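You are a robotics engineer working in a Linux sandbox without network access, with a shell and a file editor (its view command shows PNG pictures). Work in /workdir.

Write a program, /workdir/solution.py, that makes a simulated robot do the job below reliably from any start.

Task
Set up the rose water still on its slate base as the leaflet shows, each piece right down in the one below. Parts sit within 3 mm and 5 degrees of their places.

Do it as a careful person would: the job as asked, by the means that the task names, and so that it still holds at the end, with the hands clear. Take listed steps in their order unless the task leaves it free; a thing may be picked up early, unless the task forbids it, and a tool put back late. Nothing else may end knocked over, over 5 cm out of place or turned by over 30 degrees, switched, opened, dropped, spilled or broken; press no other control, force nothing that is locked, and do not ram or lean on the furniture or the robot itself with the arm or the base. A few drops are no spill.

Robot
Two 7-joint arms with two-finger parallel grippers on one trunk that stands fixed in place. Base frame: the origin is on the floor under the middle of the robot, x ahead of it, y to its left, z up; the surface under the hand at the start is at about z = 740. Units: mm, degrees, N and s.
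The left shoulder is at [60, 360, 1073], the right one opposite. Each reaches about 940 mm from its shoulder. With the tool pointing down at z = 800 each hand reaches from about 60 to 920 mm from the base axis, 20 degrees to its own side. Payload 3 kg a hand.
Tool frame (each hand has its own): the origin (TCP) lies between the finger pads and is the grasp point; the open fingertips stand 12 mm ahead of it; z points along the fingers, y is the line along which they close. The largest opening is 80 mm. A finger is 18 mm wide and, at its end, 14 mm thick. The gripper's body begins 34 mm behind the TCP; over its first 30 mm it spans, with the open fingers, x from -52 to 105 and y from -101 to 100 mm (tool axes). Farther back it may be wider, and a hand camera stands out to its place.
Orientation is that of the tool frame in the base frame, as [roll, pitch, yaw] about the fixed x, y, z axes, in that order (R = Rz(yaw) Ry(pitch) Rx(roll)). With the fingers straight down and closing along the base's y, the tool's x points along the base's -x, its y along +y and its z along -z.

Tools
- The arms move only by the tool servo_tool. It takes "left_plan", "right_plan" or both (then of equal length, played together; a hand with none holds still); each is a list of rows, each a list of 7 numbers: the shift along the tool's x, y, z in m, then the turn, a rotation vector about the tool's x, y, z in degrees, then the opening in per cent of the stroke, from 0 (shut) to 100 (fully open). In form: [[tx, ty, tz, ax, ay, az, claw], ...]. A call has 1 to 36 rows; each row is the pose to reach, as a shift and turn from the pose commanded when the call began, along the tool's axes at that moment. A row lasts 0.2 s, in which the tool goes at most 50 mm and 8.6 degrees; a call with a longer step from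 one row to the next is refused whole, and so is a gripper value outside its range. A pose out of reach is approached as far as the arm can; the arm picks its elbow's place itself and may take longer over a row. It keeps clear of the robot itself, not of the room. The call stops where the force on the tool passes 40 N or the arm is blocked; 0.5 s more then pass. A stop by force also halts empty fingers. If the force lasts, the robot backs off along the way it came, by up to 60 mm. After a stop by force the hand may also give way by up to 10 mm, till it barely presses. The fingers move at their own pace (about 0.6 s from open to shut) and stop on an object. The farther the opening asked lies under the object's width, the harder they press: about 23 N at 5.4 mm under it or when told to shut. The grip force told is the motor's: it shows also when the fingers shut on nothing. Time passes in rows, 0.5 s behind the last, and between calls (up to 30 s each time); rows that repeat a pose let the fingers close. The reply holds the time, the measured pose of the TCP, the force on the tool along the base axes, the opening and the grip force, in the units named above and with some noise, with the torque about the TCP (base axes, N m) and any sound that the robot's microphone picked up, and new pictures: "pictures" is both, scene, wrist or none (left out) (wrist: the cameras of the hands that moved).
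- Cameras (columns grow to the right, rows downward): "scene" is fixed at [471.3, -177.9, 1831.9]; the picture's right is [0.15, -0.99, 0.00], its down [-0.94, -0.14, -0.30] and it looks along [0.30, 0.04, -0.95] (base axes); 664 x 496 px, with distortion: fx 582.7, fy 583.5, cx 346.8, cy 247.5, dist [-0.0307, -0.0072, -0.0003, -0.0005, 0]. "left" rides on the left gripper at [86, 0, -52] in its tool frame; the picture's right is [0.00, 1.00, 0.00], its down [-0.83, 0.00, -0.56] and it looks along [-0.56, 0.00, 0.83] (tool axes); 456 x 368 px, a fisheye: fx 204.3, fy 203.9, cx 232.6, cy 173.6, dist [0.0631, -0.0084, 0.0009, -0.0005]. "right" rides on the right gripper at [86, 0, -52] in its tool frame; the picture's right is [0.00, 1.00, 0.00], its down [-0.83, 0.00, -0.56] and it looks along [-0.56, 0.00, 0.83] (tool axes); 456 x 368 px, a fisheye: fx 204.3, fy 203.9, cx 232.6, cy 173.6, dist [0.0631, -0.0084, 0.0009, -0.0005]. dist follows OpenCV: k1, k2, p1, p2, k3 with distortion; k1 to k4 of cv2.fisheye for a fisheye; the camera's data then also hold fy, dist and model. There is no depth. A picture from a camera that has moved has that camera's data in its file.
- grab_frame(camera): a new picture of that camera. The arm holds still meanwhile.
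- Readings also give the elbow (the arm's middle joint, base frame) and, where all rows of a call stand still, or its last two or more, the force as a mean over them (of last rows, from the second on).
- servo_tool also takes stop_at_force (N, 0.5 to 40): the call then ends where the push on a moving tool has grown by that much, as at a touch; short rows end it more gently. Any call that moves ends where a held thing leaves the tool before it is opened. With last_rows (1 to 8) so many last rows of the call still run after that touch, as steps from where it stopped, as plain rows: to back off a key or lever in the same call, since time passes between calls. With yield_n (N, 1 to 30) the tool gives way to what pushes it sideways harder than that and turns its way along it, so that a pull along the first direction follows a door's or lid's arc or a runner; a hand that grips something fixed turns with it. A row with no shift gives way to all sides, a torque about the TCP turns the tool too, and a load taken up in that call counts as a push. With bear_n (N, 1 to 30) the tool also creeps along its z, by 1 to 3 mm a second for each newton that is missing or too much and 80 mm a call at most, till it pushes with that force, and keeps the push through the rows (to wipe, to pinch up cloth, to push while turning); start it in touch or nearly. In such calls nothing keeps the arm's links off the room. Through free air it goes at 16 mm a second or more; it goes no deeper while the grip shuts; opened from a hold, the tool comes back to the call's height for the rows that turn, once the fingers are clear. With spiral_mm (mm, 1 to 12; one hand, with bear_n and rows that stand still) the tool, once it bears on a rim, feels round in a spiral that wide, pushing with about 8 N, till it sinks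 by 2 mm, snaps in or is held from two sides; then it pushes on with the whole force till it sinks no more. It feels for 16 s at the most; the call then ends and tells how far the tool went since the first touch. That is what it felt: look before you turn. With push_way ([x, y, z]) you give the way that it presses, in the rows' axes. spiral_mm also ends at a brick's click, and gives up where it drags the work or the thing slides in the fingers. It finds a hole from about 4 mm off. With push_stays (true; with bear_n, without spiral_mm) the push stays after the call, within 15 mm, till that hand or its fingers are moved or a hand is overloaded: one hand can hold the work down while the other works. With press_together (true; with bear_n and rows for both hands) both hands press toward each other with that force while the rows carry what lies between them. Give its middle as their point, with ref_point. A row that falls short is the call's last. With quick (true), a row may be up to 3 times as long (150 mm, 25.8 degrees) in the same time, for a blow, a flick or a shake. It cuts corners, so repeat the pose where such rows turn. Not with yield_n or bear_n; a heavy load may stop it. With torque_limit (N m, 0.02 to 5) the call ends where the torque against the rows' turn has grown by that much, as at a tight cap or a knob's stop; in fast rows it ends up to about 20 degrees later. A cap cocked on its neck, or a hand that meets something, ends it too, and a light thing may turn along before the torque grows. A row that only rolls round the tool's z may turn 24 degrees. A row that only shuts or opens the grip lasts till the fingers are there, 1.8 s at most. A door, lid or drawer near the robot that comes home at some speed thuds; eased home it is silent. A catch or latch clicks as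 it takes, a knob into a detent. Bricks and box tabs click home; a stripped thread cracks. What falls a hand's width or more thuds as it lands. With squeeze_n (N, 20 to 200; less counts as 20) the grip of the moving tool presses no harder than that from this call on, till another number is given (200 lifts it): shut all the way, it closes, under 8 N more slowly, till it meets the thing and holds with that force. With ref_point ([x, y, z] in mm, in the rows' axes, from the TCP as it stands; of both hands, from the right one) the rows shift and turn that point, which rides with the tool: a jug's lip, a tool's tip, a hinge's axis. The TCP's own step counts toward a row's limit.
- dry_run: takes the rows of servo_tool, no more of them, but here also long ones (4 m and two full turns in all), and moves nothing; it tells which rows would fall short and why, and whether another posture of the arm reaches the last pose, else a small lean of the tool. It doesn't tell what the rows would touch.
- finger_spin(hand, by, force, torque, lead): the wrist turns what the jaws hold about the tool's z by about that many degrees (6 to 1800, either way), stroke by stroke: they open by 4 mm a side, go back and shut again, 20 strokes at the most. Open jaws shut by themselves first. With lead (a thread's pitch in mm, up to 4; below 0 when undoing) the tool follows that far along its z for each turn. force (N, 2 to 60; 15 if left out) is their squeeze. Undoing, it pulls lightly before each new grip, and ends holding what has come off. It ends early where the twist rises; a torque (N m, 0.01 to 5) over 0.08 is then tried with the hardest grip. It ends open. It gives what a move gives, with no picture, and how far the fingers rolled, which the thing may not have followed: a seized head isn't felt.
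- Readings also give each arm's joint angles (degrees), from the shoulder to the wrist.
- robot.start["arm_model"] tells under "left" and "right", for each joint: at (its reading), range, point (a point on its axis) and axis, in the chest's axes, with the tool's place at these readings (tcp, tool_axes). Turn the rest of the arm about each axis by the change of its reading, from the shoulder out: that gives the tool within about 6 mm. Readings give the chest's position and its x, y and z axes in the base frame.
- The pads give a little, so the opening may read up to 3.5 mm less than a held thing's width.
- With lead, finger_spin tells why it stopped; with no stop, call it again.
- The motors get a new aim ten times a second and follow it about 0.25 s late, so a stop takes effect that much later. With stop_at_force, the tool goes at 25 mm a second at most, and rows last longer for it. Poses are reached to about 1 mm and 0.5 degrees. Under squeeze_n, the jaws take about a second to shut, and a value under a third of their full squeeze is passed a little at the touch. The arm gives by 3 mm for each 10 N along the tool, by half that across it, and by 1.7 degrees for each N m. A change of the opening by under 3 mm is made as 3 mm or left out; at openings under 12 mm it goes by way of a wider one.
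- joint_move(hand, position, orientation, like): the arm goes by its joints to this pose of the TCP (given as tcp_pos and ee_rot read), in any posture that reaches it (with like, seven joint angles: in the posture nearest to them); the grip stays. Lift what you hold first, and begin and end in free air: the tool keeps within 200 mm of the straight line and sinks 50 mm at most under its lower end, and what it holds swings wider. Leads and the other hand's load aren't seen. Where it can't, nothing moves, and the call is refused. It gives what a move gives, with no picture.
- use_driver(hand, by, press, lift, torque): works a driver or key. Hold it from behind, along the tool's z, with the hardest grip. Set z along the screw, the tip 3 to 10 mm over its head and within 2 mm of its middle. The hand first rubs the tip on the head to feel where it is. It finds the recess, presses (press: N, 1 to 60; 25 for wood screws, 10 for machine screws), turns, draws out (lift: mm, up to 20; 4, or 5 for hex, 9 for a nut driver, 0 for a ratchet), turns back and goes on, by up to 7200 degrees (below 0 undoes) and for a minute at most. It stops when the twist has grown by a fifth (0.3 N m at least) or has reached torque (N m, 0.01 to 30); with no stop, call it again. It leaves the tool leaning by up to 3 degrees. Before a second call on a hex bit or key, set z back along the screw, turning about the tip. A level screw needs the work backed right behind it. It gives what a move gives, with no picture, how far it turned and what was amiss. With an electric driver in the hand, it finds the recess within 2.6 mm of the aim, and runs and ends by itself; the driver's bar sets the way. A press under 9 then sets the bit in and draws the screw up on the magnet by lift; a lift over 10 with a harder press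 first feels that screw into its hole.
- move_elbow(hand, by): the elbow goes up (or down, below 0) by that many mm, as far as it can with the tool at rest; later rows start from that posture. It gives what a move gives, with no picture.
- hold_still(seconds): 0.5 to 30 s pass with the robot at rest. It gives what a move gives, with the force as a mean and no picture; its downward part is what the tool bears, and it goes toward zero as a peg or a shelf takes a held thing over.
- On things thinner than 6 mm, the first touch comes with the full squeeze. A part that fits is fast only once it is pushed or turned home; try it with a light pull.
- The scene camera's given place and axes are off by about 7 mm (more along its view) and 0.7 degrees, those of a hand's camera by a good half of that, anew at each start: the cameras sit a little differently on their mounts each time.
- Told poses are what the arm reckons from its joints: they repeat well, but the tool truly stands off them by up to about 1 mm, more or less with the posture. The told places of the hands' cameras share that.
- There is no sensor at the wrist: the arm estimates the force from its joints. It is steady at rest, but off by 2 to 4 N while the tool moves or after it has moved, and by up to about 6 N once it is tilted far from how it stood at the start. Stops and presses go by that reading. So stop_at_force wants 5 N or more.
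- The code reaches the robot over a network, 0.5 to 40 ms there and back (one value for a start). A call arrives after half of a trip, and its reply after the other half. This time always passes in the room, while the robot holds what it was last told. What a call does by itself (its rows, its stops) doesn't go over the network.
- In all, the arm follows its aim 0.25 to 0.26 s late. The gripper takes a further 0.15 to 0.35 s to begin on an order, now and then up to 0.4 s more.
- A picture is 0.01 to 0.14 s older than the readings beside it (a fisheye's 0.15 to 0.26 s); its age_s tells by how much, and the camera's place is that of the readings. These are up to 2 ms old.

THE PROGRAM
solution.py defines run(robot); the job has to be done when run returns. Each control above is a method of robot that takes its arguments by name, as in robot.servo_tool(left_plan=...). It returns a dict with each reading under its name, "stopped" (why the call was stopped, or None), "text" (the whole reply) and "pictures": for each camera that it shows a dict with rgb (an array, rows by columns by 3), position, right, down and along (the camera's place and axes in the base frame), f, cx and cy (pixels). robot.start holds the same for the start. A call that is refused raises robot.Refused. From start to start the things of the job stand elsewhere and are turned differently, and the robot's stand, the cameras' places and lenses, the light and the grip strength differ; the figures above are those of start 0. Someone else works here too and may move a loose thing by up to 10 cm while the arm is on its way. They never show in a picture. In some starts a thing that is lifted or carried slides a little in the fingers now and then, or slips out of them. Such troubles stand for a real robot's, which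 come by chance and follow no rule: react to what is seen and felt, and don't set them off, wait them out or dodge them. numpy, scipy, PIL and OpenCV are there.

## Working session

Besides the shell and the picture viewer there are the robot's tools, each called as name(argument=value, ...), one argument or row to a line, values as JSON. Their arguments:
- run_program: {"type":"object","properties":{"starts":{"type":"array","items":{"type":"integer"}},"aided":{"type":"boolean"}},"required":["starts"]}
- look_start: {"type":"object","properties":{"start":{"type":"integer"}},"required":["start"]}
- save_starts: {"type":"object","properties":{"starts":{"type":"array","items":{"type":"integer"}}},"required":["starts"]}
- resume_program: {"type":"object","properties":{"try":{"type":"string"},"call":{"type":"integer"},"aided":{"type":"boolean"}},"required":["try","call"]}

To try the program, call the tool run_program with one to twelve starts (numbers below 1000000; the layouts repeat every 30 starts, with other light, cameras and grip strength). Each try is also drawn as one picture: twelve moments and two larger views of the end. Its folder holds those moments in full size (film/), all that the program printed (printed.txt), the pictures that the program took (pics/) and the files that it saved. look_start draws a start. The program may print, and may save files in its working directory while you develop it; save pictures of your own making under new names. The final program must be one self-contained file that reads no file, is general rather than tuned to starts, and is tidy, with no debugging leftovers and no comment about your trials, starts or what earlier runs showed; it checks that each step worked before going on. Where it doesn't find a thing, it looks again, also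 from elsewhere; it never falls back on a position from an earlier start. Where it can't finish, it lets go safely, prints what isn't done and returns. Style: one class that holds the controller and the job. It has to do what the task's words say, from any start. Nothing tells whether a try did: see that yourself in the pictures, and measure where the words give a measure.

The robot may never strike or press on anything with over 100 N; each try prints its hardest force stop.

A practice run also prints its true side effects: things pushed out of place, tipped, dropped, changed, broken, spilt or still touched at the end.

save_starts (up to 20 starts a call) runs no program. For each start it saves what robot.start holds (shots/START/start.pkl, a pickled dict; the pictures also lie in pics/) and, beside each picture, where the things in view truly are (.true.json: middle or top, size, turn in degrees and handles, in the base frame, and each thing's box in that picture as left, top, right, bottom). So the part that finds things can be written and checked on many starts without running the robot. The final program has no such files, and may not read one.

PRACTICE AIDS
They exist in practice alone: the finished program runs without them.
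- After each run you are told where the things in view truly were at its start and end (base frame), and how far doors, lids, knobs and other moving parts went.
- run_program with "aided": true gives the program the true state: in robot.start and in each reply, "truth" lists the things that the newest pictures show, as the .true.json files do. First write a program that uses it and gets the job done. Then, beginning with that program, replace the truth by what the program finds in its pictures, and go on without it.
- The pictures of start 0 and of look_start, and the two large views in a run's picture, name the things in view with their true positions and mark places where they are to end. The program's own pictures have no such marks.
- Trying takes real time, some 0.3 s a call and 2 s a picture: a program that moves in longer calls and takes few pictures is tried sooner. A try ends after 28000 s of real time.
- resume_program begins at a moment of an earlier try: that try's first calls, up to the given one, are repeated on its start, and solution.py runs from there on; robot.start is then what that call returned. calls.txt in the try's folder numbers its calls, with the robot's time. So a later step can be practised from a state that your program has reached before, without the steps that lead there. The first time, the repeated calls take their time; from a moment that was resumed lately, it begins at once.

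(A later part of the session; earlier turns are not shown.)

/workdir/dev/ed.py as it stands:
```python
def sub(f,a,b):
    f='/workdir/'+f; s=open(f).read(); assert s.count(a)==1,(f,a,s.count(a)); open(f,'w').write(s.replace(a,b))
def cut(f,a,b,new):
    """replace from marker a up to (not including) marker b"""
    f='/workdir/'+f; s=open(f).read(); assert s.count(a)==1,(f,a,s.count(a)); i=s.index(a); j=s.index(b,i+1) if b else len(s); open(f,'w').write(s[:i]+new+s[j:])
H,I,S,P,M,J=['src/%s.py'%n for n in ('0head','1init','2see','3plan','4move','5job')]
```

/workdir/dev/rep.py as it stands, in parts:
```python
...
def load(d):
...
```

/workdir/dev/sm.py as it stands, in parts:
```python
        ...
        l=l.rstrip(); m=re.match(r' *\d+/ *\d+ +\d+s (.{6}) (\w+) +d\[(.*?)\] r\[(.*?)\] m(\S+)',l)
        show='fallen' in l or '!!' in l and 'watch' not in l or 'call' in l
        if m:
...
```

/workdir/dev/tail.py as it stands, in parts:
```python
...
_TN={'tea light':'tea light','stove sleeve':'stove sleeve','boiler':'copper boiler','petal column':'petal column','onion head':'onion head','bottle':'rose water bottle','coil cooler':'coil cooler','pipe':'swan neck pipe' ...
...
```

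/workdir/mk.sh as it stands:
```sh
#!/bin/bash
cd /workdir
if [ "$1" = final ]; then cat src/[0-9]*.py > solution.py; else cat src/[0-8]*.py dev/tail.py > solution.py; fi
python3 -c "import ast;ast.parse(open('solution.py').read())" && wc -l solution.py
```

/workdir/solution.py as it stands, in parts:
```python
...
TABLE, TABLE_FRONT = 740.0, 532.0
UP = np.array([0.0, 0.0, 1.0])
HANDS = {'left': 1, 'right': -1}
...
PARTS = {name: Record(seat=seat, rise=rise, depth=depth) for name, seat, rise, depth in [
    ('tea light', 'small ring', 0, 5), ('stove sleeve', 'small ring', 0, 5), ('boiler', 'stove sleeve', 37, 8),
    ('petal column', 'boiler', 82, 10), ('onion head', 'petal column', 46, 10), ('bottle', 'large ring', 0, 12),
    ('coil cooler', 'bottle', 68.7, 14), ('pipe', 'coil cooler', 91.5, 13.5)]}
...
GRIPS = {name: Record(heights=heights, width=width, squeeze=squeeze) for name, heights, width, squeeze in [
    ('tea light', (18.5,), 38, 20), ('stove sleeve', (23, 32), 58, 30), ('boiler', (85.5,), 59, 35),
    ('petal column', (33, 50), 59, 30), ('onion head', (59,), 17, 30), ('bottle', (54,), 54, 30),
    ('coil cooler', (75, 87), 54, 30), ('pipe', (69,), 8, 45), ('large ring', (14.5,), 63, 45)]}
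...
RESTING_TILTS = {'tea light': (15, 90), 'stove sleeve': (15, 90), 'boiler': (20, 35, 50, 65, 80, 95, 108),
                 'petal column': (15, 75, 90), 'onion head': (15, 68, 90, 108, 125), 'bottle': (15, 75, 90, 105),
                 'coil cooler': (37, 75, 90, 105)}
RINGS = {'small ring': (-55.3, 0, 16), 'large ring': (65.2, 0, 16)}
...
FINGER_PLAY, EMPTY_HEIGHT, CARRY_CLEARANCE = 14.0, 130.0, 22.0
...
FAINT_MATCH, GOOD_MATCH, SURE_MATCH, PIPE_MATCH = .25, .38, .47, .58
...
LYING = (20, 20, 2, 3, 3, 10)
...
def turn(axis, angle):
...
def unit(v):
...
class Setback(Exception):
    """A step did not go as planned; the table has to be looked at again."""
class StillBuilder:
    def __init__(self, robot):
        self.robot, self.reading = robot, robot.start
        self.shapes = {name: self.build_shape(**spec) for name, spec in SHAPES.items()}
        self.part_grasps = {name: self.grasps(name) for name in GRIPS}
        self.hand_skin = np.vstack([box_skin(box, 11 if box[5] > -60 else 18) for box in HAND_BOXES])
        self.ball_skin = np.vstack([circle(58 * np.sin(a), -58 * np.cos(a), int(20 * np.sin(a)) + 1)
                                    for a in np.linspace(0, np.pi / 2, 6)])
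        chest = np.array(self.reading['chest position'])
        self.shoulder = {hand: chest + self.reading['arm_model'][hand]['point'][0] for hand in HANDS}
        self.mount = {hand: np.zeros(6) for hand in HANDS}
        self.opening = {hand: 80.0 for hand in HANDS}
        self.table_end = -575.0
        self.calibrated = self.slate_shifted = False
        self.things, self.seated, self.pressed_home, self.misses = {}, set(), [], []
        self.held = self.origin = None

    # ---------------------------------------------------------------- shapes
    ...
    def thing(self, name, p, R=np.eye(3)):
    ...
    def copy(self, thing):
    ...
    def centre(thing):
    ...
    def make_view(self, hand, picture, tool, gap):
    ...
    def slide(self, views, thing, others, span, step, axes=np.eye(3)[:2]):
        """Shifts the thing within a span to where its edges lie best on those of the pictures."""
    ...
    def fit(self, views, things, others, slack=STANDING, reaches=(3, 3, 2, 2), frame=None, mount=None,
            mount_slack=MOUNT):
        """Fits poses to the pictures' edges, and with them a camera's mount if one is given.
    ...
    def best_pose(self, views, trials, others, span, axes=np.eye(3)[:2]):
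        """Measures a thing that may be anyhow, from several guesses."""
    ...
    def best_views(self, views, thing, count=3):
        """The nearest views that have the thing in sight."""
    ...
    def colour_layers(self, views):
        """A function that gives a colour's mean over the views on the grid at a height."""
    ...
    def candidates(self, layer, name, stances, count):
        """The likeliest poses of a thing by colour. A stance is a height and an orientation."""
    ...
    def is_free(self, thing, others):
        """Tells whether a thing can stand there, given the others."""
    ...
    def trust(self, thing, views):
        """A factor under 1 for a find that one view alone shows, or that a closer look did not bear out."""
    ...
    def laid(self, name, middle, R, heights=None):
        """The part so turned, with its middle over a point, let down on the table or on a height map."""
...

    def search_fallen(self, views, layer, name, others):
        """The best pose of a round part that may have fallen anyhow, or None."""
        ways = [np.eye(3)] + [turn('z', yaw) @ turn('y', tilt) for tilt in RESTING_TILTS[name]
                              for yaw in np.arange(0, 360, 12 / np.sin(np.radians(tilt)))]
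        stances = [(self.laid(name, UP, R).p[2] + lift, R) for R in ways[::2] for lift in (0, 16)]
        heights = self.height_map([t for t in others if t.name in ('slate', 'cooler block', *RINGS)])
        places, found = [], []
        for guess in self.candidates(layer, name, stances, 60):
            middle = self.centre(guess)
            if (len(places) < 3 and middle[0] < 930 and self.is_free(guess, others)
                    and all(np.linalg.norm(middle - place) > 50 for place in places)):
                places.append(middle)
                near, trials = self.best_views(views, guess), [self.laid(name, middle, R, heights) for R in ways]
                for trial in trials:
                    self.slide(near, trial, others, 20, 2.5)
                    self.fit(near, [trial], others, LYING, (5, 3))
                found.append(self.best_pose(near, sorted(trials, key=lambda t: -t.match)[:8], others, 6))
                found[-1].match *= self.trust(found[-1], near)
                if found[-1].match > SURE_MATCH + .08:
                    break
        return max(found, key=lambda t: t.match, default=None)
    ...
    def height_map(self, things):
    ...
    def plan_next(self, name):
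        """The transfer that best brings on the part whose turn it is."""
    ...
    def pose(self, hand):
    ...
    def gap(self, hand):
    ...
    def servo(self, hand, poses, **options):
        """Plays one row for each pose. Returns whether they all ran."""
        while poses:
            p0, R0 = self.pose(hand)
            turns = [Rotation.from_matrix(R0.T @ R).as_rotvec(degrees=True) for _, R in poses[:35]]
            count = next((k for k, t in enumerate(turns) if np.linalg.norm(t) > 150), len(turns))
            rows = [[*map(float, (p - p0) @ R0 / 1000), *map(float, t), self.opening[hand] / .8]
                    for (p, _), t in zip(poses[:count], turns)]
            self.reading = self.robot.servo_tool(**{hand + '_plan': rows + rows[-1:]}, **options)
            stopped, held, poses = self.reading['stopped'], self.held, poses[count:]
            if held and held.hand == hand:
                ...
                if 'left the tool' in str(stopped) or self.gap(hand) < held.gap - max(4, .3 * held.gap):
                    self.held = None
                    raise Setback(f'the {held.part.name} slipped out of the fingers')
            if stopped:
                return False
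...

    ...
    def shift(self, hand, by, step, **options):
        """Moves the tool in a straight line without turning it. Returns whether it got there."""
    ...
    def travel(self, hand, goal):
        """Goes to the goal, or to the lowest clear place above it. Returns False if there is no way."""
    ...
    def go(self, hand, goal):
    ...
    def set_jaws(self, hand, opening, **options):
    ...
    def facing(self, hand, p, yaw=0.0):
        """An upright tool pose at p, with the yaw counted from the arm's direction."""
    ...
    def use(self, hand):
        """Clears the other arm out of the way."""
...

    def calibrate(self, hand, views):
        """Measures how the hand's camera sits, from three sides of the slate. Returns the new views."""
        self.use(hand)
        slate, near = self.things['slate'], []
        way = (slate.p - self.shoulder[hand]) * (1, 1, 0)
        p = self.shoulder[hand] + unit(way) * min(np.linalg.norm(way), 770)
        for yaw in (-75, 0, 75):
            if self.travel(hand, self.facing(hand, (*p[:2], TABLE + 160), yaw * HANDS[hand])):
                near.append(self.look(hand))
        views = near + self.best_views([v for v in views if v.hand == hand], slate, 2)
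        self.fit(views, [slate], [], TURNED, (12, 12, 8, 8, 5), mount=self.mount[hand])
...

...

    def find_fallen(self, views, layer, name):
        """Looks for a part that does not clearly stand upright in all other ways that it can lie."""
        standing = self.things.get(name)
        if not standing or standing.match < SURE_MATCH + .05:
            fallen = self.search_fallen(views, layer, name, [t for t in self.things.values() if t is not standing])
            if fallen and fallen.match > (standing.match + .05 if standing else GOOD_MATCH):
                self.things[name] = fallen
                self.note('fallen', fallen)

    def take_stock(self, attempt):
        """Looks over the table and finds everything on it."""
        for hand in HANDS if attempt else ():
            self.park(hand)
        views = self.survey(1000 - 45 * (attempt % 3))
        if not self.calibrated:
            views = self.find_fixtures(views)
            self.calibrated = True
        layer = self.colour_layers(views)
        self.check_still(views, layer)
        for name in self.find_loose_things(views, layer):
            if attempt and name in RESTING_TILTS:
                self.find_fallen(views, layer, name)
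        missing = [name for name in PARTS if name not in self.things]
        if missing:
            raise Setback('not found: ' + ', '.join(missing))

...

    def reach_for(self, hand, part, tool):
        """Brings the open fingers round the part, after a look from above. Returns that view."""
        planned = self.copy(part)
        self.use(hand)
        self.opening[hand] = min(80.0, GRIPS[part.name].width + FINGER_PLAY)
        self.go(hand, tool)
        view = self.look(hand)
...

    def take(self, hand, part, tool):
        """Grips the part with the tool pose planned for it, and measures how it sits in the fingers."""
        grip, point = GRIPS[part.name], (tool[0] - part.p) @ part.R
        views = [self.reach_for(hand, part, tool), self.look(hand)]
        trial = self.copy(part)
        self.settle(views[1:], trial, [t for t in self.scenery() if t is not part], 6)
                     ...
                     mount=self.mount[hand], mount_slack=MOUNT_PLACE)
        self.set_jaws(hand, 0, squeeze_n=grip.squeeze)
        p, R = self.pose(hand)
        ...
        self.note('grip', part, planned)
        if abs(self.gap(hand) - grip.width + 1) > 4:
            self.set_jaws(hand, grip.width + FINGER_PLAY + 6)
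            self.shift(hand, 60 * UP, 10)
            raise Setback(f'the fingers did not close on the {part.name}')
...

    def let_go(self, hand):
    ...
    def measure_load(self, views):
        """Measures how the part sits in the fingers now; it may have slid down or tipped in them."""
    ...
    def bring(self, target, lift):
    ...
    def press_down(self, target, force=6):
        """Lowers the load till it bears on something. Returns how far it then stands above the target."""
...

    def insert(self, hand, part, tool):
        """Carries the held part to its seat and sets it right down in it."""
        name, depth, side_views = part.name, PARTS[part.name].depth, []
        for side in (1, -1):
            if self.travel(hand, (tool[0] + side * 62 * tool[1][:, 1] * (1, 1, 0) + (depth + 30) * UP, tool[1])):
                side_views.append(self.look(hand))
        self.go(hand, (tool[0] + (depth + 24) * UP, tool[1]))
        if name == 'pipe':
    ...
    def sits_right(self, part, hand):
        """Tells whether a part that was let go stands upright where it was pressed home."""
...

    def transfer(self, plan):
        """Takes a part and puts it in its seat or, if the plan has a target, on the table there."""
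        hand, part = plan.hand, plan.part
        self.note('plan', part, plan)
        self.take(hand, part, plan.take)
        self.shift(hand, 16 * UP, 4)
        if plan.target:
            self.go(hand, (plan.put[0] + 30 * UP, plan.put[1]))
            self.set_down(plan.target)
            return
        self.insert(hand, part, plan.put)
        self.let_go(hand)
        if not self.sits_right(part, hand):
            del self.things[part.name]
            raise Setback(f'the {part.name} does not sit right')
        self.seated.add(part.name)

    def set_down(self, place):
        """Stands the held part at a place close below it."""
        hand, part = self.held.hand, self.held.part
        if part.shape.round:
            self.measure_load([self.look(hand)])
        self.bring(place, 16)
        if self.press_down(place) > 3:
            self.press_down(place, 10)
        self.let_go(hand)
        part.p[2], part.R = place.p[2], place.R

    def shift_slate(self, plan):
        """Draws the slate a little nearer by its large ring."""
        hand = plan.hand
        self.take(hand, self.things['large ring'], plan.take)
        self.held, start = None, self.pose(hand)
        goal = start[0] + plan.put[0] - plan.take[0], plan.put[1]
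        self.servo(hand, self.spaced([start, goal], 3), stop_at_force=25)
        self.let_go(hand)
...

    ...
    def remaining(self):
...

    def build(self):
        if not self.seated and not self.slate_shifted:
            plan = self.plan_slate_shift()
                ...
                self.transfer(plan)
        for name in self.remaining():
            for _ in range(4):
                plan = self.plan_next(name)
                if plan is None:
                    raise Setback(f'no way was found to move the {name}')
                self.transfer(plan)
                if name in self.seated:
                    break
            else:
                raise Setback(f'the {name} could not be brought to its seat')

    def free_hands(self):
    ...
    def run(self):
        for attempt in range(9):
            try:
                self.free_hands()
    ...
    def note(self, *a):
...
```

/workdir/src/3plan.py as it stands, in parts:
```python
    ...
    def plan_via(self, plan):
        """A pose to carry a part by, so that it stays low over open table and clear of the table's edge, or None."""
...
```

View /tmp/a.png

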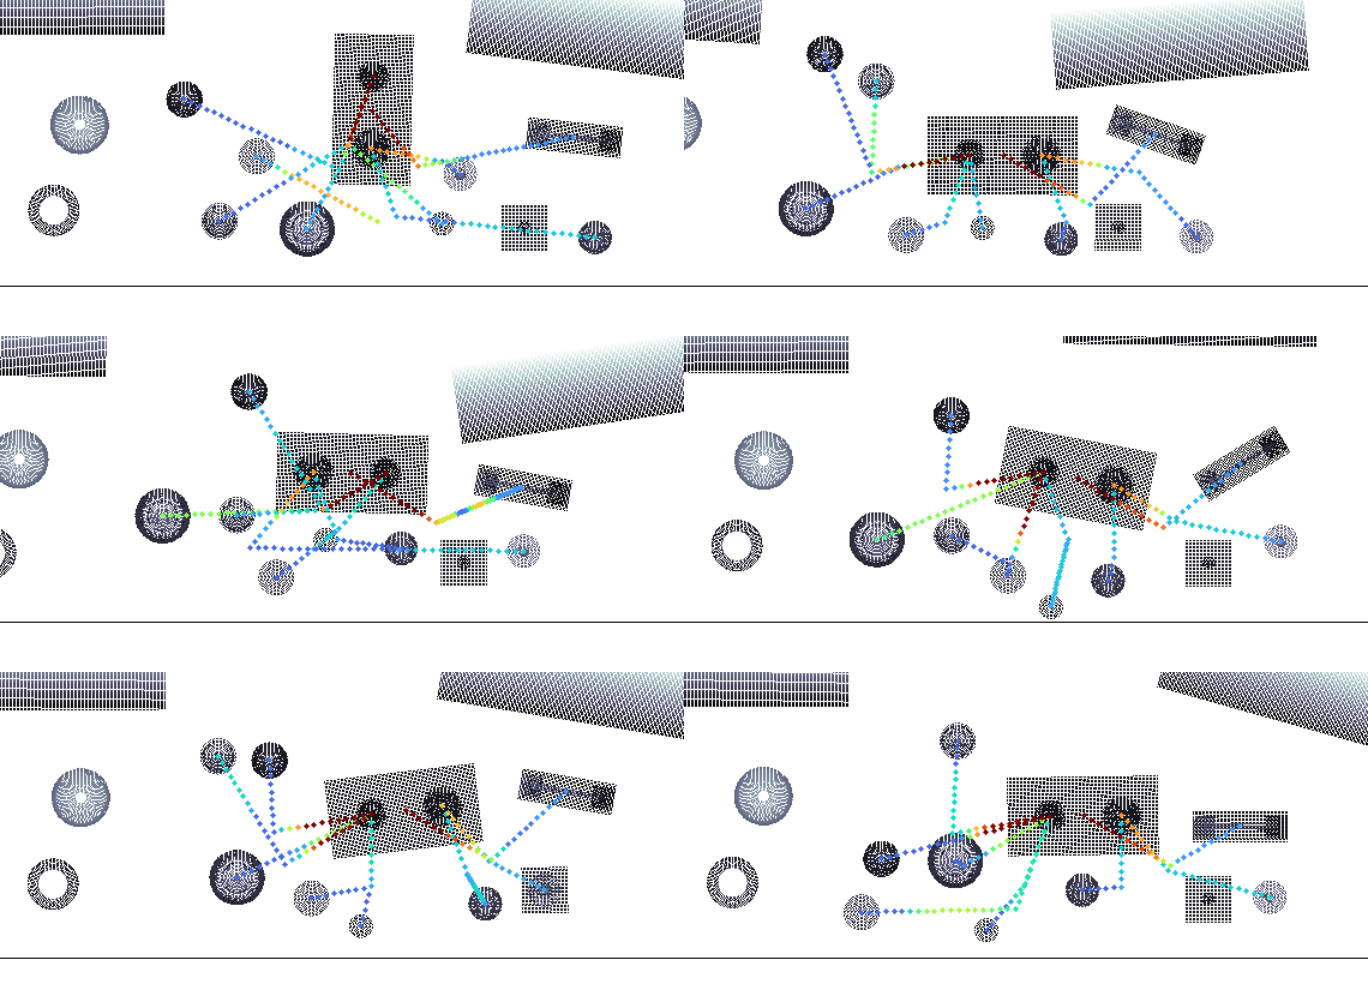

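```bash
cd /workdir/dev; python3 - <<'E'
from ed import *
sub(J,'''    def reach_for(self, hand, part, tool):
        """Brings the open fingers round the part, after a look from above. Returns that view."""
        planned = self.copy(part)
        self.use(hand)
        self.opening[hand] = min(80.0, GRIPS[part.name].width + FINGER_PLAY)
''','''    def reach_for(self, plan):
        """Brings the open fingers round the part, after a look from above. Returns that view."""
        hand, part, tool, planned = plan.hand, plan.part, plan.take, self.copy(plan.part)
        self.use(hand)
        self.opening[hand] = plan.width + FINGER_PLAY
''')
sub(J,'''    def take(self, hand, part, tool):
        """Grips the part with the tool pose planned for it, and measures how it sits in the fingers."""
        grip, point = GRIPS[part.name], (tool[0] - part.p) @ part.R
        views = [self.reach_for(hand, part, tool), self.look(hand)]
''','''    def take(self, plan):
        """Grips the part with the tool pose planned for it, and measures how it sits in the fingers."""
        hand, part = plan.hand, plan.part
        point = (plan.take[0] - part.p) @ part.R
        views = [self.reach_for(plan), self.look(hand)]
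''')
sub(J,"squeeze_n=grip.squeeze)","squeeze_n=GRIPS[part.name].squeeze)")
sub(J,'''        if abs(self.gap(hand) - grip.width + 1) > 4:
            self.set_jaws(hand, grip.width + FINGER_PLAY + 6)
''','''        if abs(self.gap(hand) - plan.width + 1) > 4:
            self.set_jaws(hand, plan.width + FINGER_PLAY + 6)
''')
sub(J,'''    def insert(self, hand, part, tool):
        """Carries the held part to its seat and sets it right down in it."""
        name, depth, side_views = part.name, PARTS[part.name].depth, []
        for side in (1, -1):
            if self.travel(hand, (tool[0] + side * 62 * tool[1][:, 1] * (1, 1, 0) + (depth + 30) * UP, tool[1])):
                side_views.append(self.look(hand))
''','''    def insert(self, plan, via):
        """Carries the held part to its seat and sets it right down in it."""
        hand, part, tool = plan.hand, plan.part, plan.put
        name, depth, side_views = part.name, PARTS[part.name].depth, []
        across = 62 * tool[1][:, 1] * (1, 1, 0)
        for side in sorted((across, -across), key=lambda way: way @ (tool[0] - (via or plan.take)[0])):
            if self.travel(hand, (tool[0] + side + (depth + 30) * UP, tool[1]), via):
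                side_views.append(self.look(hand))
                via = None
''')
cut(J,"    def transfer","    def shift_slate",'''    def transfer(self, plan):
        """Takes a part and puts it in its seat or, if the plan has a target, on the table there."""
        hand, part, via = plan.hand, plan.part, self.plan_via(plan)
        swing = plan.put[1] @ plan.take[1].T
        released = self.thing(part.name, plan.put[0] + swing @ (part.p - plan.take[0]), swing @ part.R)
        self.note('plan', part, plan)
        self.take(plan)
        self.seated.discard(part.name)
        self.shift(hand, 16 * UP, 4)
        if plan.target:
            self.go(hand, (plan.put[0] + 24 * UP, plan.put[1]), via)
            self.set_down(released)
            part.p, part.R = plan.target.p, plan.target.R
            return
        self.insert(plan, via)
        self.let_go(hand)
        if not self.sits_right(part, hand):
            del self.things[part.name]
            self.last_places[part.name] = self.centre(part)
            raise Setback(f'the {part.name} does not sit right')
        self.seated.add(part.name)

    def set_down(self, place):
        """Lets the held part down at a place close below it."""
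        hand, part = self.held.hand, self.held.part
        if part.shape.round:
            self.measure_load([self.look(hand)])
        self.bring(place, 16)
        if self.press_down(place) > 3:
            self.press_down(place, 10)
        self.let_go(hand)
        part.p[2], part.R = place.p[2], place.R
        self.last_places[part.name] = self.centre(part)

''')
sub(J,"self.take(hand, self.things['large ring'], plan.take)","self.take(plan)")
sub(J,'''        for name in self.remaining():
            for _ in range(4):
                plan = self.plan_next(name)
                if plan is None:
                    raise Setback(f'no way was found to move the {name}')
                self.transfer(plan)
                if name in self.seated:
                    break
            else:
                raise Setback(f'the {name} could not be brought to its seat')
''','''        for _ in range(2 * len(PARTS)):
            if not self.remaining():
                return
            name = self.remaining()[0]
            plan = self.make_ready(name)
            if name == self.remaining()[0]:
                self.transfer(plan)
        raise Setback('the parts keep getting in each other\\'s way')
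''')
sub(J,'''    def build(self):
''','''    def make_ready(self, name):
        """Moves things till the part can go straight to its seat. Returns the plan for that."""
        for _ in range(9):
            plan = self.plan_next(name)
            if not plan:
                break
            if not plan.target:
                return plan
            self.transfer(plan)
        self.misses.append(self.things[name])
        raise Setback(f'no way was found to move the {name}')

    def build(self):
''')
sub(I,"        self.held = self.origin = None","        self.held = self.origin = None\n        self.last_places = {}")
sub(M,'''                    self.held = None
''','''                    self.held, self.last_places[held.part.name] = None, self.centre(held.part)
''')
# close views
sub(J,'''    def calibrate(self, hand, views):
        """Measures how the hand's camera sits, from three sides of the slate. Returns the new views."""
        self.use(hand)
        slate, near = self.things['slate'], []
        way = (slate.p - self.shoulder[hand]) * (1, 1, 0)
        p = self.shoulder[hand] + unit(way) * min(np.linalg.norm(way), 770)
        for yaw in (-75, 0, 75):
            if self.travel(hand, self.facing(hand, (*p[:2], TABLE + 160), yaw * HANDS[hand])):
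                near.append(self.look(hand))
''','''    def inspect(self, place, hand=None):
        """Close pictures of a place from three sides, by a given hand or by the nearer one."""
        hand, views = hand or ('left' if place[1] > 0 else 'right'), []
        self.use(hand)
        self.opening[hand] = 80.0
        way = (place - self.shoulder[hand]) * (1, 1, 0)
        p = self.shoulder[hand] + unit(way) * min(np.linalg.norm(way), 770)
        for yaw in (-75, 0, 75):
            if self.travel(hand, self.facing(hand, (*p[:2], TABLE + 160), yaw * HANDS[hand])):
                views.append(self.look(hand))
        return views

    def calibrate(self, hand, views):
        """Measures how the hand's camera sits, from three sides of the slate. Returns the new views."""
        slate = self.things['slate']
        near = self.inspect(slate.p, hand)
''')
cut(J,"    def find_fallen","    def take_stock",'''    def find_fallen(self, views, layer, name):
        """Looks closely for a part that does not clearly stand upright, in all ways that it can lie."""
        standing = self.things.pop(name, None)
        if standing and standing.match > SURE_MATCH + .05:
            self.things[name] = standing
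            return
        others, looked, found = list(self.things.values()), [], []
        guesses = self.search_fallen(views, layer, name, others) + ([standing] if standing else [])
        places = [self.centre(t) for t in sorted(guesses, key=lambda t: -t.match) if t.match > FAINT_MATCH]
        places.insert(1, self.last_places.get(name))
        for place in places:
            if place is not None and all(np.linalg.norm((place - other)[:2]) > 60 for other in looked):
                looked.append(place)
                near = self.inspect(place)
                found += self.search_fallen(near, self.colour_layers(near), name, others, place)
                for trial in found[-3:]: self.note('close', trial)
                if any(t.match > SURE_MATCH + .05 for t in found):
                    break
        best = max(found, key=lambda t: t.match, default=None)
        if best and best.match > GOOD_MATCH:
            self.things[name] = best
            self.note('fallen', best)

''')
cut(S,"    def search_fallen",None,'''    def search_fallen(self, views, layer, name, others, about=None):
        """Likely poses of a round part that may have fallen anyhow, on the whole table or about a place."""
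        ways = [np.eye(3)] + [turn('z', yaw) @ turn('y', tilt) for tilt in RESTING_TILTS[name]
                              for yaw in np.arange(0, 360, 12 / np.sin(np.radians(tilt)))]
        stances = [(self.laid(name, UP, R).p[2] + lift, R) for R in ways[::2] for lift in (0, 16)]
        heights = self.height_map([t for t in others if t.name in ('slate', 'cooler block', 'tea light', *RINGS)])
        places, found = [], []
        for guess in self.candidates(layer, name, stances, 60):
            middle = self.centre(guess)
            if (len(places) < 3 and middle[0] < 930 and self.is_free(guess, others)
                    and (about is None or np.linalg.norm((middle - about)[:2]) < 130)
                    and all(np.linalg.norm(middle - place) > 50 for place in places)):
                places.append(middle)
                near, trials = self.best_views(views, guess), [self.laid(name, middle, R, heights) for R in ways]
                for trial in trials:
                    self.slide(near, trial, others, 20, 2.5)
                    self.fit(near, [trial], others, LYING, (5, 3))
                found.append(self.best_pose(near, sorted(trials, key=lambda t: -t.match)[:8], others, 6))
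                found[-1].match *= self.trust(found[-1], near)
                if found[-1].match > SURE_MATCH + .08:
                    break
        return found
''')
sub(J,'''        for attempt in range(9):
''','''        for attempt in range(14):
''')
E
cat > drop.py <<'E'
import re as _re
_P=%s
class _Drop(_Dbg):
    """opens the jaws at a random moment of a carry"""
    def take(s,plan):
        super().take(plan); n=plan.part.name
        if not hasattr(s,'_rng'): s._rng=np.random.default_rng(int(abs(s.things['slate'].p[1])/8)+%d); s._done=set()
        s._left=None
        if n in _P and n not in s._done and s._rng.random()<_P[n]: s._left=int(s._rng.integers(7,24))
        s._done.add(n)
    def servo(s,hand,poses,**o):
        if s.held and s.held.hand==hand and getattr(s,'_left',None) is not None and not o:
            if len(poses)<s._left: s._left-=len(poses)+2; s._left=max(s._left,1)
            else:
                poses=poses[:s._left+2][:34]; s._left=None; p0,R0=s.pose(hand); held=s.held
                rows=[[*map(float,(p-p0)@R0/1000),*map(float,Rotation.from_matrix(R0.T@R).as_rotvec(degrees=True)),0.] for p,R in poses]
                for r in rows[-3:]: r[6]=(held.gap+5)/.8
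                s.reading=s.robot.servo_tool(**{hand+'_plan':rows}); p,R=s.pose(hand); held.part.p,held.part.R=p+R@held.p,R@held.R
                s.held=None; s.last_places[held.part.name]=s.centre(held.part); s._lost=held.part.name
                raise Setback('test drop of the %%s at %%s'%%(held.part.name,held.part.p.round()))
        return super().servo(hand,poses,**o)
    def look(s,hand):
        r=s.robot.grab_frame(camera=hand)
        for t in r.get('truth') or []:
            if t['name']==_TN.get(getattr(s,'_lost',None)): s.note('truth %%s %%s size %%s'%%(t['name'],np.round(t.get('centre') or t.get('middle')),np.round(t.get('size',0)))); s._lost=None
        return s.make_view(hand,r['pictures'][hand],s.pose(hand),s.gap(hand))
_Dbg=_Drop
E
cat > mkdrop.sh <<'E'
#!/bin/bash
# mkdrop.sh "{probabilities}" seed
cd /workdir; ./mk.sh; python3 -c "
import sys; open('solution.py','a').write(open('dev/drop.py').read()%(sys.argv[1],int(sys.argv[2])))" "$1" "$2"
E
chmod +x mkdrop.sh; ./mkdrop.sh "dict.fromkeys(list(PARTS)[:7],.45)" 0; python3 -c "
import json;print(json.load(open('/workdir/shots/0/pics/000_left.true.json'))) " | cut -c1-700
```

```text
1713 solution.py
{'time_s': 0.0, 'things': [{'name': 'slate base', 'centre': [863.0, -39.0, 754.0], 'size': [250.0, 130.0, 28.0], 'yaw': -170.0, 'tilt': 0, 'foot_top_z': [740.0, 768.0], 'box': [111, 195, 188, 260]}, {'name': 'tea light', 'centre': [636.0, -148.0, 748.0], 'size': [38.0, 38.0, 16.0], 'yaw': -158.0, 'tilt': 0, 'foot_top_z': [740.0, 756.0], 'box': [81, 155, 98, 173]}, {'name': 'stove sleeve', 'centre': [747.0, 160.0, 762.0], 'size': [58.0, 58.0, 45.0], 'yaw': 144.0, 'tilt': 0, 'foot_top_z': [740.0, 785.0], 'box': [207, 192, 234, 224]}, {'name': 'copper boiler', 'centre': [627.0, 76.0, 786.0], 'size': [92.0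, 90.0, 92.0], 'yaw': 87.0, 'tilt': 0, 'foot_top_z': [740.0, 832.0], 'box': [151, 143, 199,
```

```bash
cd /workdir/dev; python3 - <<'E'
from ed import *
sub('dev/drop.py',"""s.note('truth %%s %%s size %%s'%%(t['name'],np.round(t.get('centre') or t.get('middle')),np.round(t.get('size',0))))""","""s.note('truth %%s %%s tilt %%s'%%(t['name'],t['centre'],t['tilt']))""")
sub('dev/sm.py',"show='fallen' in l or","show='fallen' in l or ' close ' in l or")
E
./mkdrop.sh "dict.fromkeys(list(PARTS)[:7],.45)" 0
```

```text
1713 solution.py
```

run_program(
  starts=[20,21,22,23],
  aided=true,
)

```text
start 20: the program ran to its end; ended at 1037 s after 537 calls; force stops 0; side effects: none; picture: runs/020_start20/film.png
truly, at the start (base frame, mm): slate base middle [752.0, 53.0, 754.0], turned 92.0 degrees; tea light middle [590.0, 118.0, 748.0], turned 31.0 degrees; stove sleeve middle [596.0, 212.0, 762.0], turned -101.0 degrees; copper boiler middle [657.0, 333.0, 786.0], turned 151.0 degrees; petal column middle [825.0, 244.0, 768.0], turned 117.0 degrees; onion head middle [819.0, 366.0, 770.0], turned -170.0 degrees; rose water bottle middle [629.0, -43.0, 782.0], turned -33.0 degrees; coil cooler middle [912.0, -141.0, 792.0], turned 38.0 degrees; swan neck pipe middle [768.0, -229.0, 802.0], turned -79.0 degrees; pipe rest middle [768.0, -228.0, 777.0], turned -79.0 degrees; cooler block middle [630.0, -135.0, 753.0], turned -90.0 degrees; name plate middle [660.0, 550.0, 765.0], turned -90.0 degrees; plate block middle [660.0, 550.0, 750.0], turned -90.0 degrees
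truly, at the end (base frame, mm): slate base middle [752.0, 53.0, 754.0], turned 92.0 degrees; stove sleeve middle [754.0, -2.0, 778.0], turned -133.0 degrees; copper boiler middle [754.0, -2.0, 839.0], turned -178.0 degrees; petal column middle [755.0, -2.0, 903.0], turned 118.0 degrees; onion head middle [755.0, -1.0, 951.0], turned -176.0 degrees; rose water bottle middle [751.0, 119.0, 799.0], turned -69.0 degrees; coil cooler middle [912.0, -141.0, 792.0], turned 38.0 degrees; swan neck pipe middle [768.0, -229.0, 802.0], turned -79.0 degrees; rose head middle [651.0, 656.0, 788.0], turned -50.0 degrees; name plate middle [660.0, 550.0, 765.0], turned -90.0 degrees; plate block middle [660.0, 550.0, 750.0], turned -90.0 degrees; rose block middle [650.0, 655.0, 755.0], turned -90.0 degrees
Setback: the tea light met no seat.
Setback: the tea light met no seat.
Setback: the tea light met no seat.
Setback: test drop of the stove sleeve at [746.   3. 794.].
Setback: the hand met something on its way down to the stove sleeve.
Setback: the hand met something on its way down to the stove sleeve.
Setback: test drop of the boiler at [643. 222. 769.].
Setback: the onion head was gone when the fingers came down.
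Setback: the right hand found no way.
Setback: the right hand found no way.
Setback: the right hand found no way.
Setback: the right hand found no way.
Setback: the right hand found no way.
Setback: the right hand found no way.
remaining ['coil cooler', 'pipe']

start 21: the program ran to its end; ended at 863 s after 519 calls; force stops 0; side effects: none; picture: runs/020_start21/film.png
truly, at the start (base frame, mm): slate base middle [788.0, 64.0, 754.0], turned -89.0 degrees; tea light middle [623.0, 177.0, 748.0], turned 63.0 degrees; stove sleeve middle [719.0, 437.0, 762.0], turned -154.0 degrees; copper boiler middle [684.0, 305.0, 786.0], turned -109.0 degrees; petal column middle [876.0, 258.0, 768.0], turned 126.0 degrees; onion head middle [877.0, 415.0, 770.0], turned -131.0 degrees; rose water bottle middle [670.0, 30.0, 782.0], turned -90.0 degrees; coil cooler middle [613.0, -268.0, 792.0], turned 103.0 degrees; swan neck pipe middle [803.0, -220.0, 802.0], turned -126.0 degrees; cooler block middle [630.0, -135.0, 753.0], turned -90.0 degrees; pipe rest middle [803.0, -220.0, 777.0], turned -126.0 degrees; leaflet middle [1015.0, -174.0, 873.0], turned -99.0 degrees; name plate middle [660.0, 550.0, 765.0], turned -90.0 degrees
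truly, at the end (base frame, mm): slate base middle [788.0, 64.0, 754.0], turned -89.0 degrees; stove sleeve middle [788.0, 118.0, 778.0], turned -155.0 degrees; copper boiler middle [788.0, 117.0, 839.0], turned -109.0 degrees; petal column middle [787.0, 117.0, 903.0], turned 126.0 degrees; onion head middle [786.0, 118.0, 951.0], turned -143.0 degrees; rose water bottle middle [788.0, -1.0, 798.0], turned -79.0 degrees; coil cooler middle [787.0, -2.0, 877.0], turned 104.0 degrees; swan neck pipe middle [867.0, -159.0, 744.0], turned -55.0 degrees; rose head middle [651.0, 656.0, 788.0], turned -50.0 degrees; name plate middle [660.0, 550.0, 765.0], turned -90.0 degrees; plate block middle [660.0, 550.0, 750.0], turned -90.0 degrees; rose block middle [650.0, 655.0, 755.0], turned -90.0 degrees
Setback: test drop of the petal column at [874. 259. 808.].
Setback: test drop of the bottle at [702.  20. 804.].
Setback: the pipe did not go into its seat.
Setback: the right hand found no way.
Setback: not found: pipe.
Setback: not found: pipe.
Setback: not found: pipe.
Setback: not found: pipe.
Setback: not found: pipe.
Setback: not found: pipe.
Setback: the pipe is not where it was.
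Setback: not found: pipe.
Setback: not found: pipe.
Setback: not found: pipe.
remaining ['pipe']

start 22: the program crashed; ended at 485 s after 267 calls; force stops 0; side effects: none; picture: runs/020_start22/film.png
truly, at the start (base frame, mm): slate base middle [791.0, 39.0, 754.0], turned -173.0 degrees; tea light middle [666.0, -103.0, 748.0], turned 164.0 degrees; stove sleeve middle [657.0, 255.0, 762.0], turned -25.0 degrees; copper boiler middle [785.0, 216.0, 786.0], turned 152.0 degrees; petal column middle [680.0, 358.0, 768.0], turned -136.0 degrees; onion head middle [588.0, 24.0, 770.0], turned 94.0 degrees; rose water bottle middle [746.0, -139.0, 782.0], turned 89.0 degrees; coil cooler middle [833.0, -122.0, 792.0], turned 127.0 degrees; swan neck pipe middle [720.0, -268.0, 802.0], turned -98.0 degrees; cooler block middle [630.0, -185.0, 753.0], turned -90.0 degrees; pipe rest middle [720.0, -268.0, 777.0], turned -98.0 degrees; name plate middle [660.0, 500.0, 765.0], turned -90.0 degrees; plate block middle [660.0, 500.0, 750.0], turned -90.0 degrees
truly, at the end (base frame, mm): slate base middle [791.0, 39.0, 754.0], turned -173.0 degrees; stove sleeve middle [846.0, 45.0, 778.0], turned -72.0 degrees; copper boiler middle [845.0, 45.0, 839.0], turned 140.0 degrees; petal column middle [845.0, 45.0, 903.0], turned 177.0 degrees; onion head middle [846.0, 45.0, 951.0], turned 103.0 degrees; rose water bottle middle [726.0, 31.0, 799.0], turned 90.0 degrees; coil cooler middle [957.0, -199.0, 767.0], turned -28.0 degrees; swan neck pipe middle [720.0, -268.0, 802.0], turned -98.0 degrees; cooler block middle [630.0, -185.0, 753.0], turned -90.0 degrees; pipe rest middle [720.0, -268.0, 777.0], turned -98.0 degrees; rose head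 middle [651.0, 606.0, 788.0], turned -50.0 degrees; name plate middle [660.0, 500.0, 765.0], turned -90.0 degrees; plate block middle [660.0, 500.0, 750.0], turned -90.0 degrees; rose block middle [650.0, 605.0, 755.0], turned -90.0 degrees
Setback: the petal column was gone when the fingers came down.
Setback: test drop of the petal column at [667. 266. 762.].
Setback: test drop of the onion head at [735.   1. 833.].
Setback: test drop of the coil cooler at [731. -56. 821.].
Traceback (most recent call last):
  File "solution.py", line 1712, in run
    try: b.run()
         ~~~~~^^
  File "solution.py", line 1667, in run
    self.take_stock(attempt)
    ~~~~~~~~~~~~~~~^^^^^^^^^
  File "solution.py", line 1370, in take_stock
    self.find_fallen(views, layer, name)
    ~~~~~~~~~~~~~~~~^^^^^^^^^^^^^^^^^^^^
  File "solution.py", line 1349, in find_fallen
    found += self.search_fallen(near, self.colour_layers(near), name, others, place)
             ~~~~~~~~~~~~~~~~~~^^^^^^^^^^^^^^^^^^^^^^^^^^^^^^^^^^^^^^^^^^^^^^^^^^^^^
  File "solution.py", line 673, in search_fallen
    for guess in self.candidates(layer, name, stances, 60):
                 ~~~~~~~~~~~~~~~^^^^^^^^^^^^^^^^^^^^^^^^^^
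  File "solution.py", line 590, in candidates
    merit += weight / len(points) * layer(colour, z + height)[i:i + GRID_SIZE[0], j:j + GRID_SIZE[1]]
                                    ~~~~~^^^^^^^^^^^^^^^^^^^^
  File "solution.py", line 579, in layer
    return layers[level][colour]
           ~~~~~~~~~~~~~^^^^^^^^
KeyError: 'copper'

start 23: the program ran to its end; ended at 1036 s after 599 calls; force stops 0; side effects: none; picture: runs/020_start23/film.png
truly, at the start (base frame, mm): slate base middle [761.0, -111.0, 754.0], turned -93.0 degrees; tea light middle [628.0, 26.0, 748.0], turned 153.0 degrees; stove sleeve middle [665.0, 294.0, 762.0], turned 87.0 degrees; copper boiler middle [635.0, 122.0, 786.0], turned -100.0 degrees; petal column middle [836.0, 88.0, 768.0], turned -91.0 degrees; onion head middle [907.0, 198.0, 770.0], turned 87.0 degrees; rose water bottle middle [618.0, -183.0, 782.0], turned -60.0 degrees; coil cooler middle [618.0, -101.0, 792.0], turned -82.0 degrees; swan neck pipe middle [792.0, -340.0, 802.0], turned -98.0 degrees; cooler block middle [630.0, -285.0, 753.0], turned -90.0 degrees; pipe rest middle [792.0, -339.0, 777.0], turned -98.0 degrees; name plate middle [660.0, 400.0, 765.0], turned -90.0 degrees; plate block middle [660.0, 400.0, 750.0], turned -90.0 degrees
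truly, at the end (base frame, mm): slate base middle [761.0, -111.0, 754.0], turned -93.0 degrees; stove sleeve middle [763.0, -56.0, 778.0], turned 99.0 degrees; copper boiler middle [762.0, -56.0, 839.0], turned -100.0 degrees; petal column middle [842.0, 75.0, 768.0], turned -90.0 degrees; onion head middle [907.0, 198.0, 770.0], turned 87.0 degrees; rose water bottle middle [618.0, -183.0, 782.0], turned -60.0 degrees; coil cooler middle [618.0, -101.0, 792.0], turned -82.0 degrees; swan neck pipe middle [792.0, -340.0, 802.0], turned -98.0 degrees; rose head middle [651.0, 506.0, 788.0], turned -50.0 degrees; cooler block middle [630.0, -285.0, 753.0], turned -90.0 degrees; rose block middle [650.0, 505.0, 755.0], turned -90.0 degrees; name plate middle [660.0, 400.0, 765.0], turned -90.0 degrees; plate block middle [660.0, 400.0, 750.0], turned -90.0 degrees
Setback: test drop of the stove sleeve at [669. 288. 801.].
Setback: the stove sleeve did not go into its seat.
Setback: the stove sleeve did not go into its seat.
Setback: the hand met something on its way down to the petal column.
Setback: the petal column met no seat.
Setback: the left hand found no way.
Setback: the left hand found no way.
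Setback: the left hand found no way.
Setback: the left hand found no way.
Setback: the left hand found no way.
Setback: the left hand found no way.
Setback: the left hand found no way.
Setback: the left hand found no way.
Setback: the left hand found no way.
remaining ['petal column', 'onion head', 'bottle', 'coil cooler', 'pipe']
```

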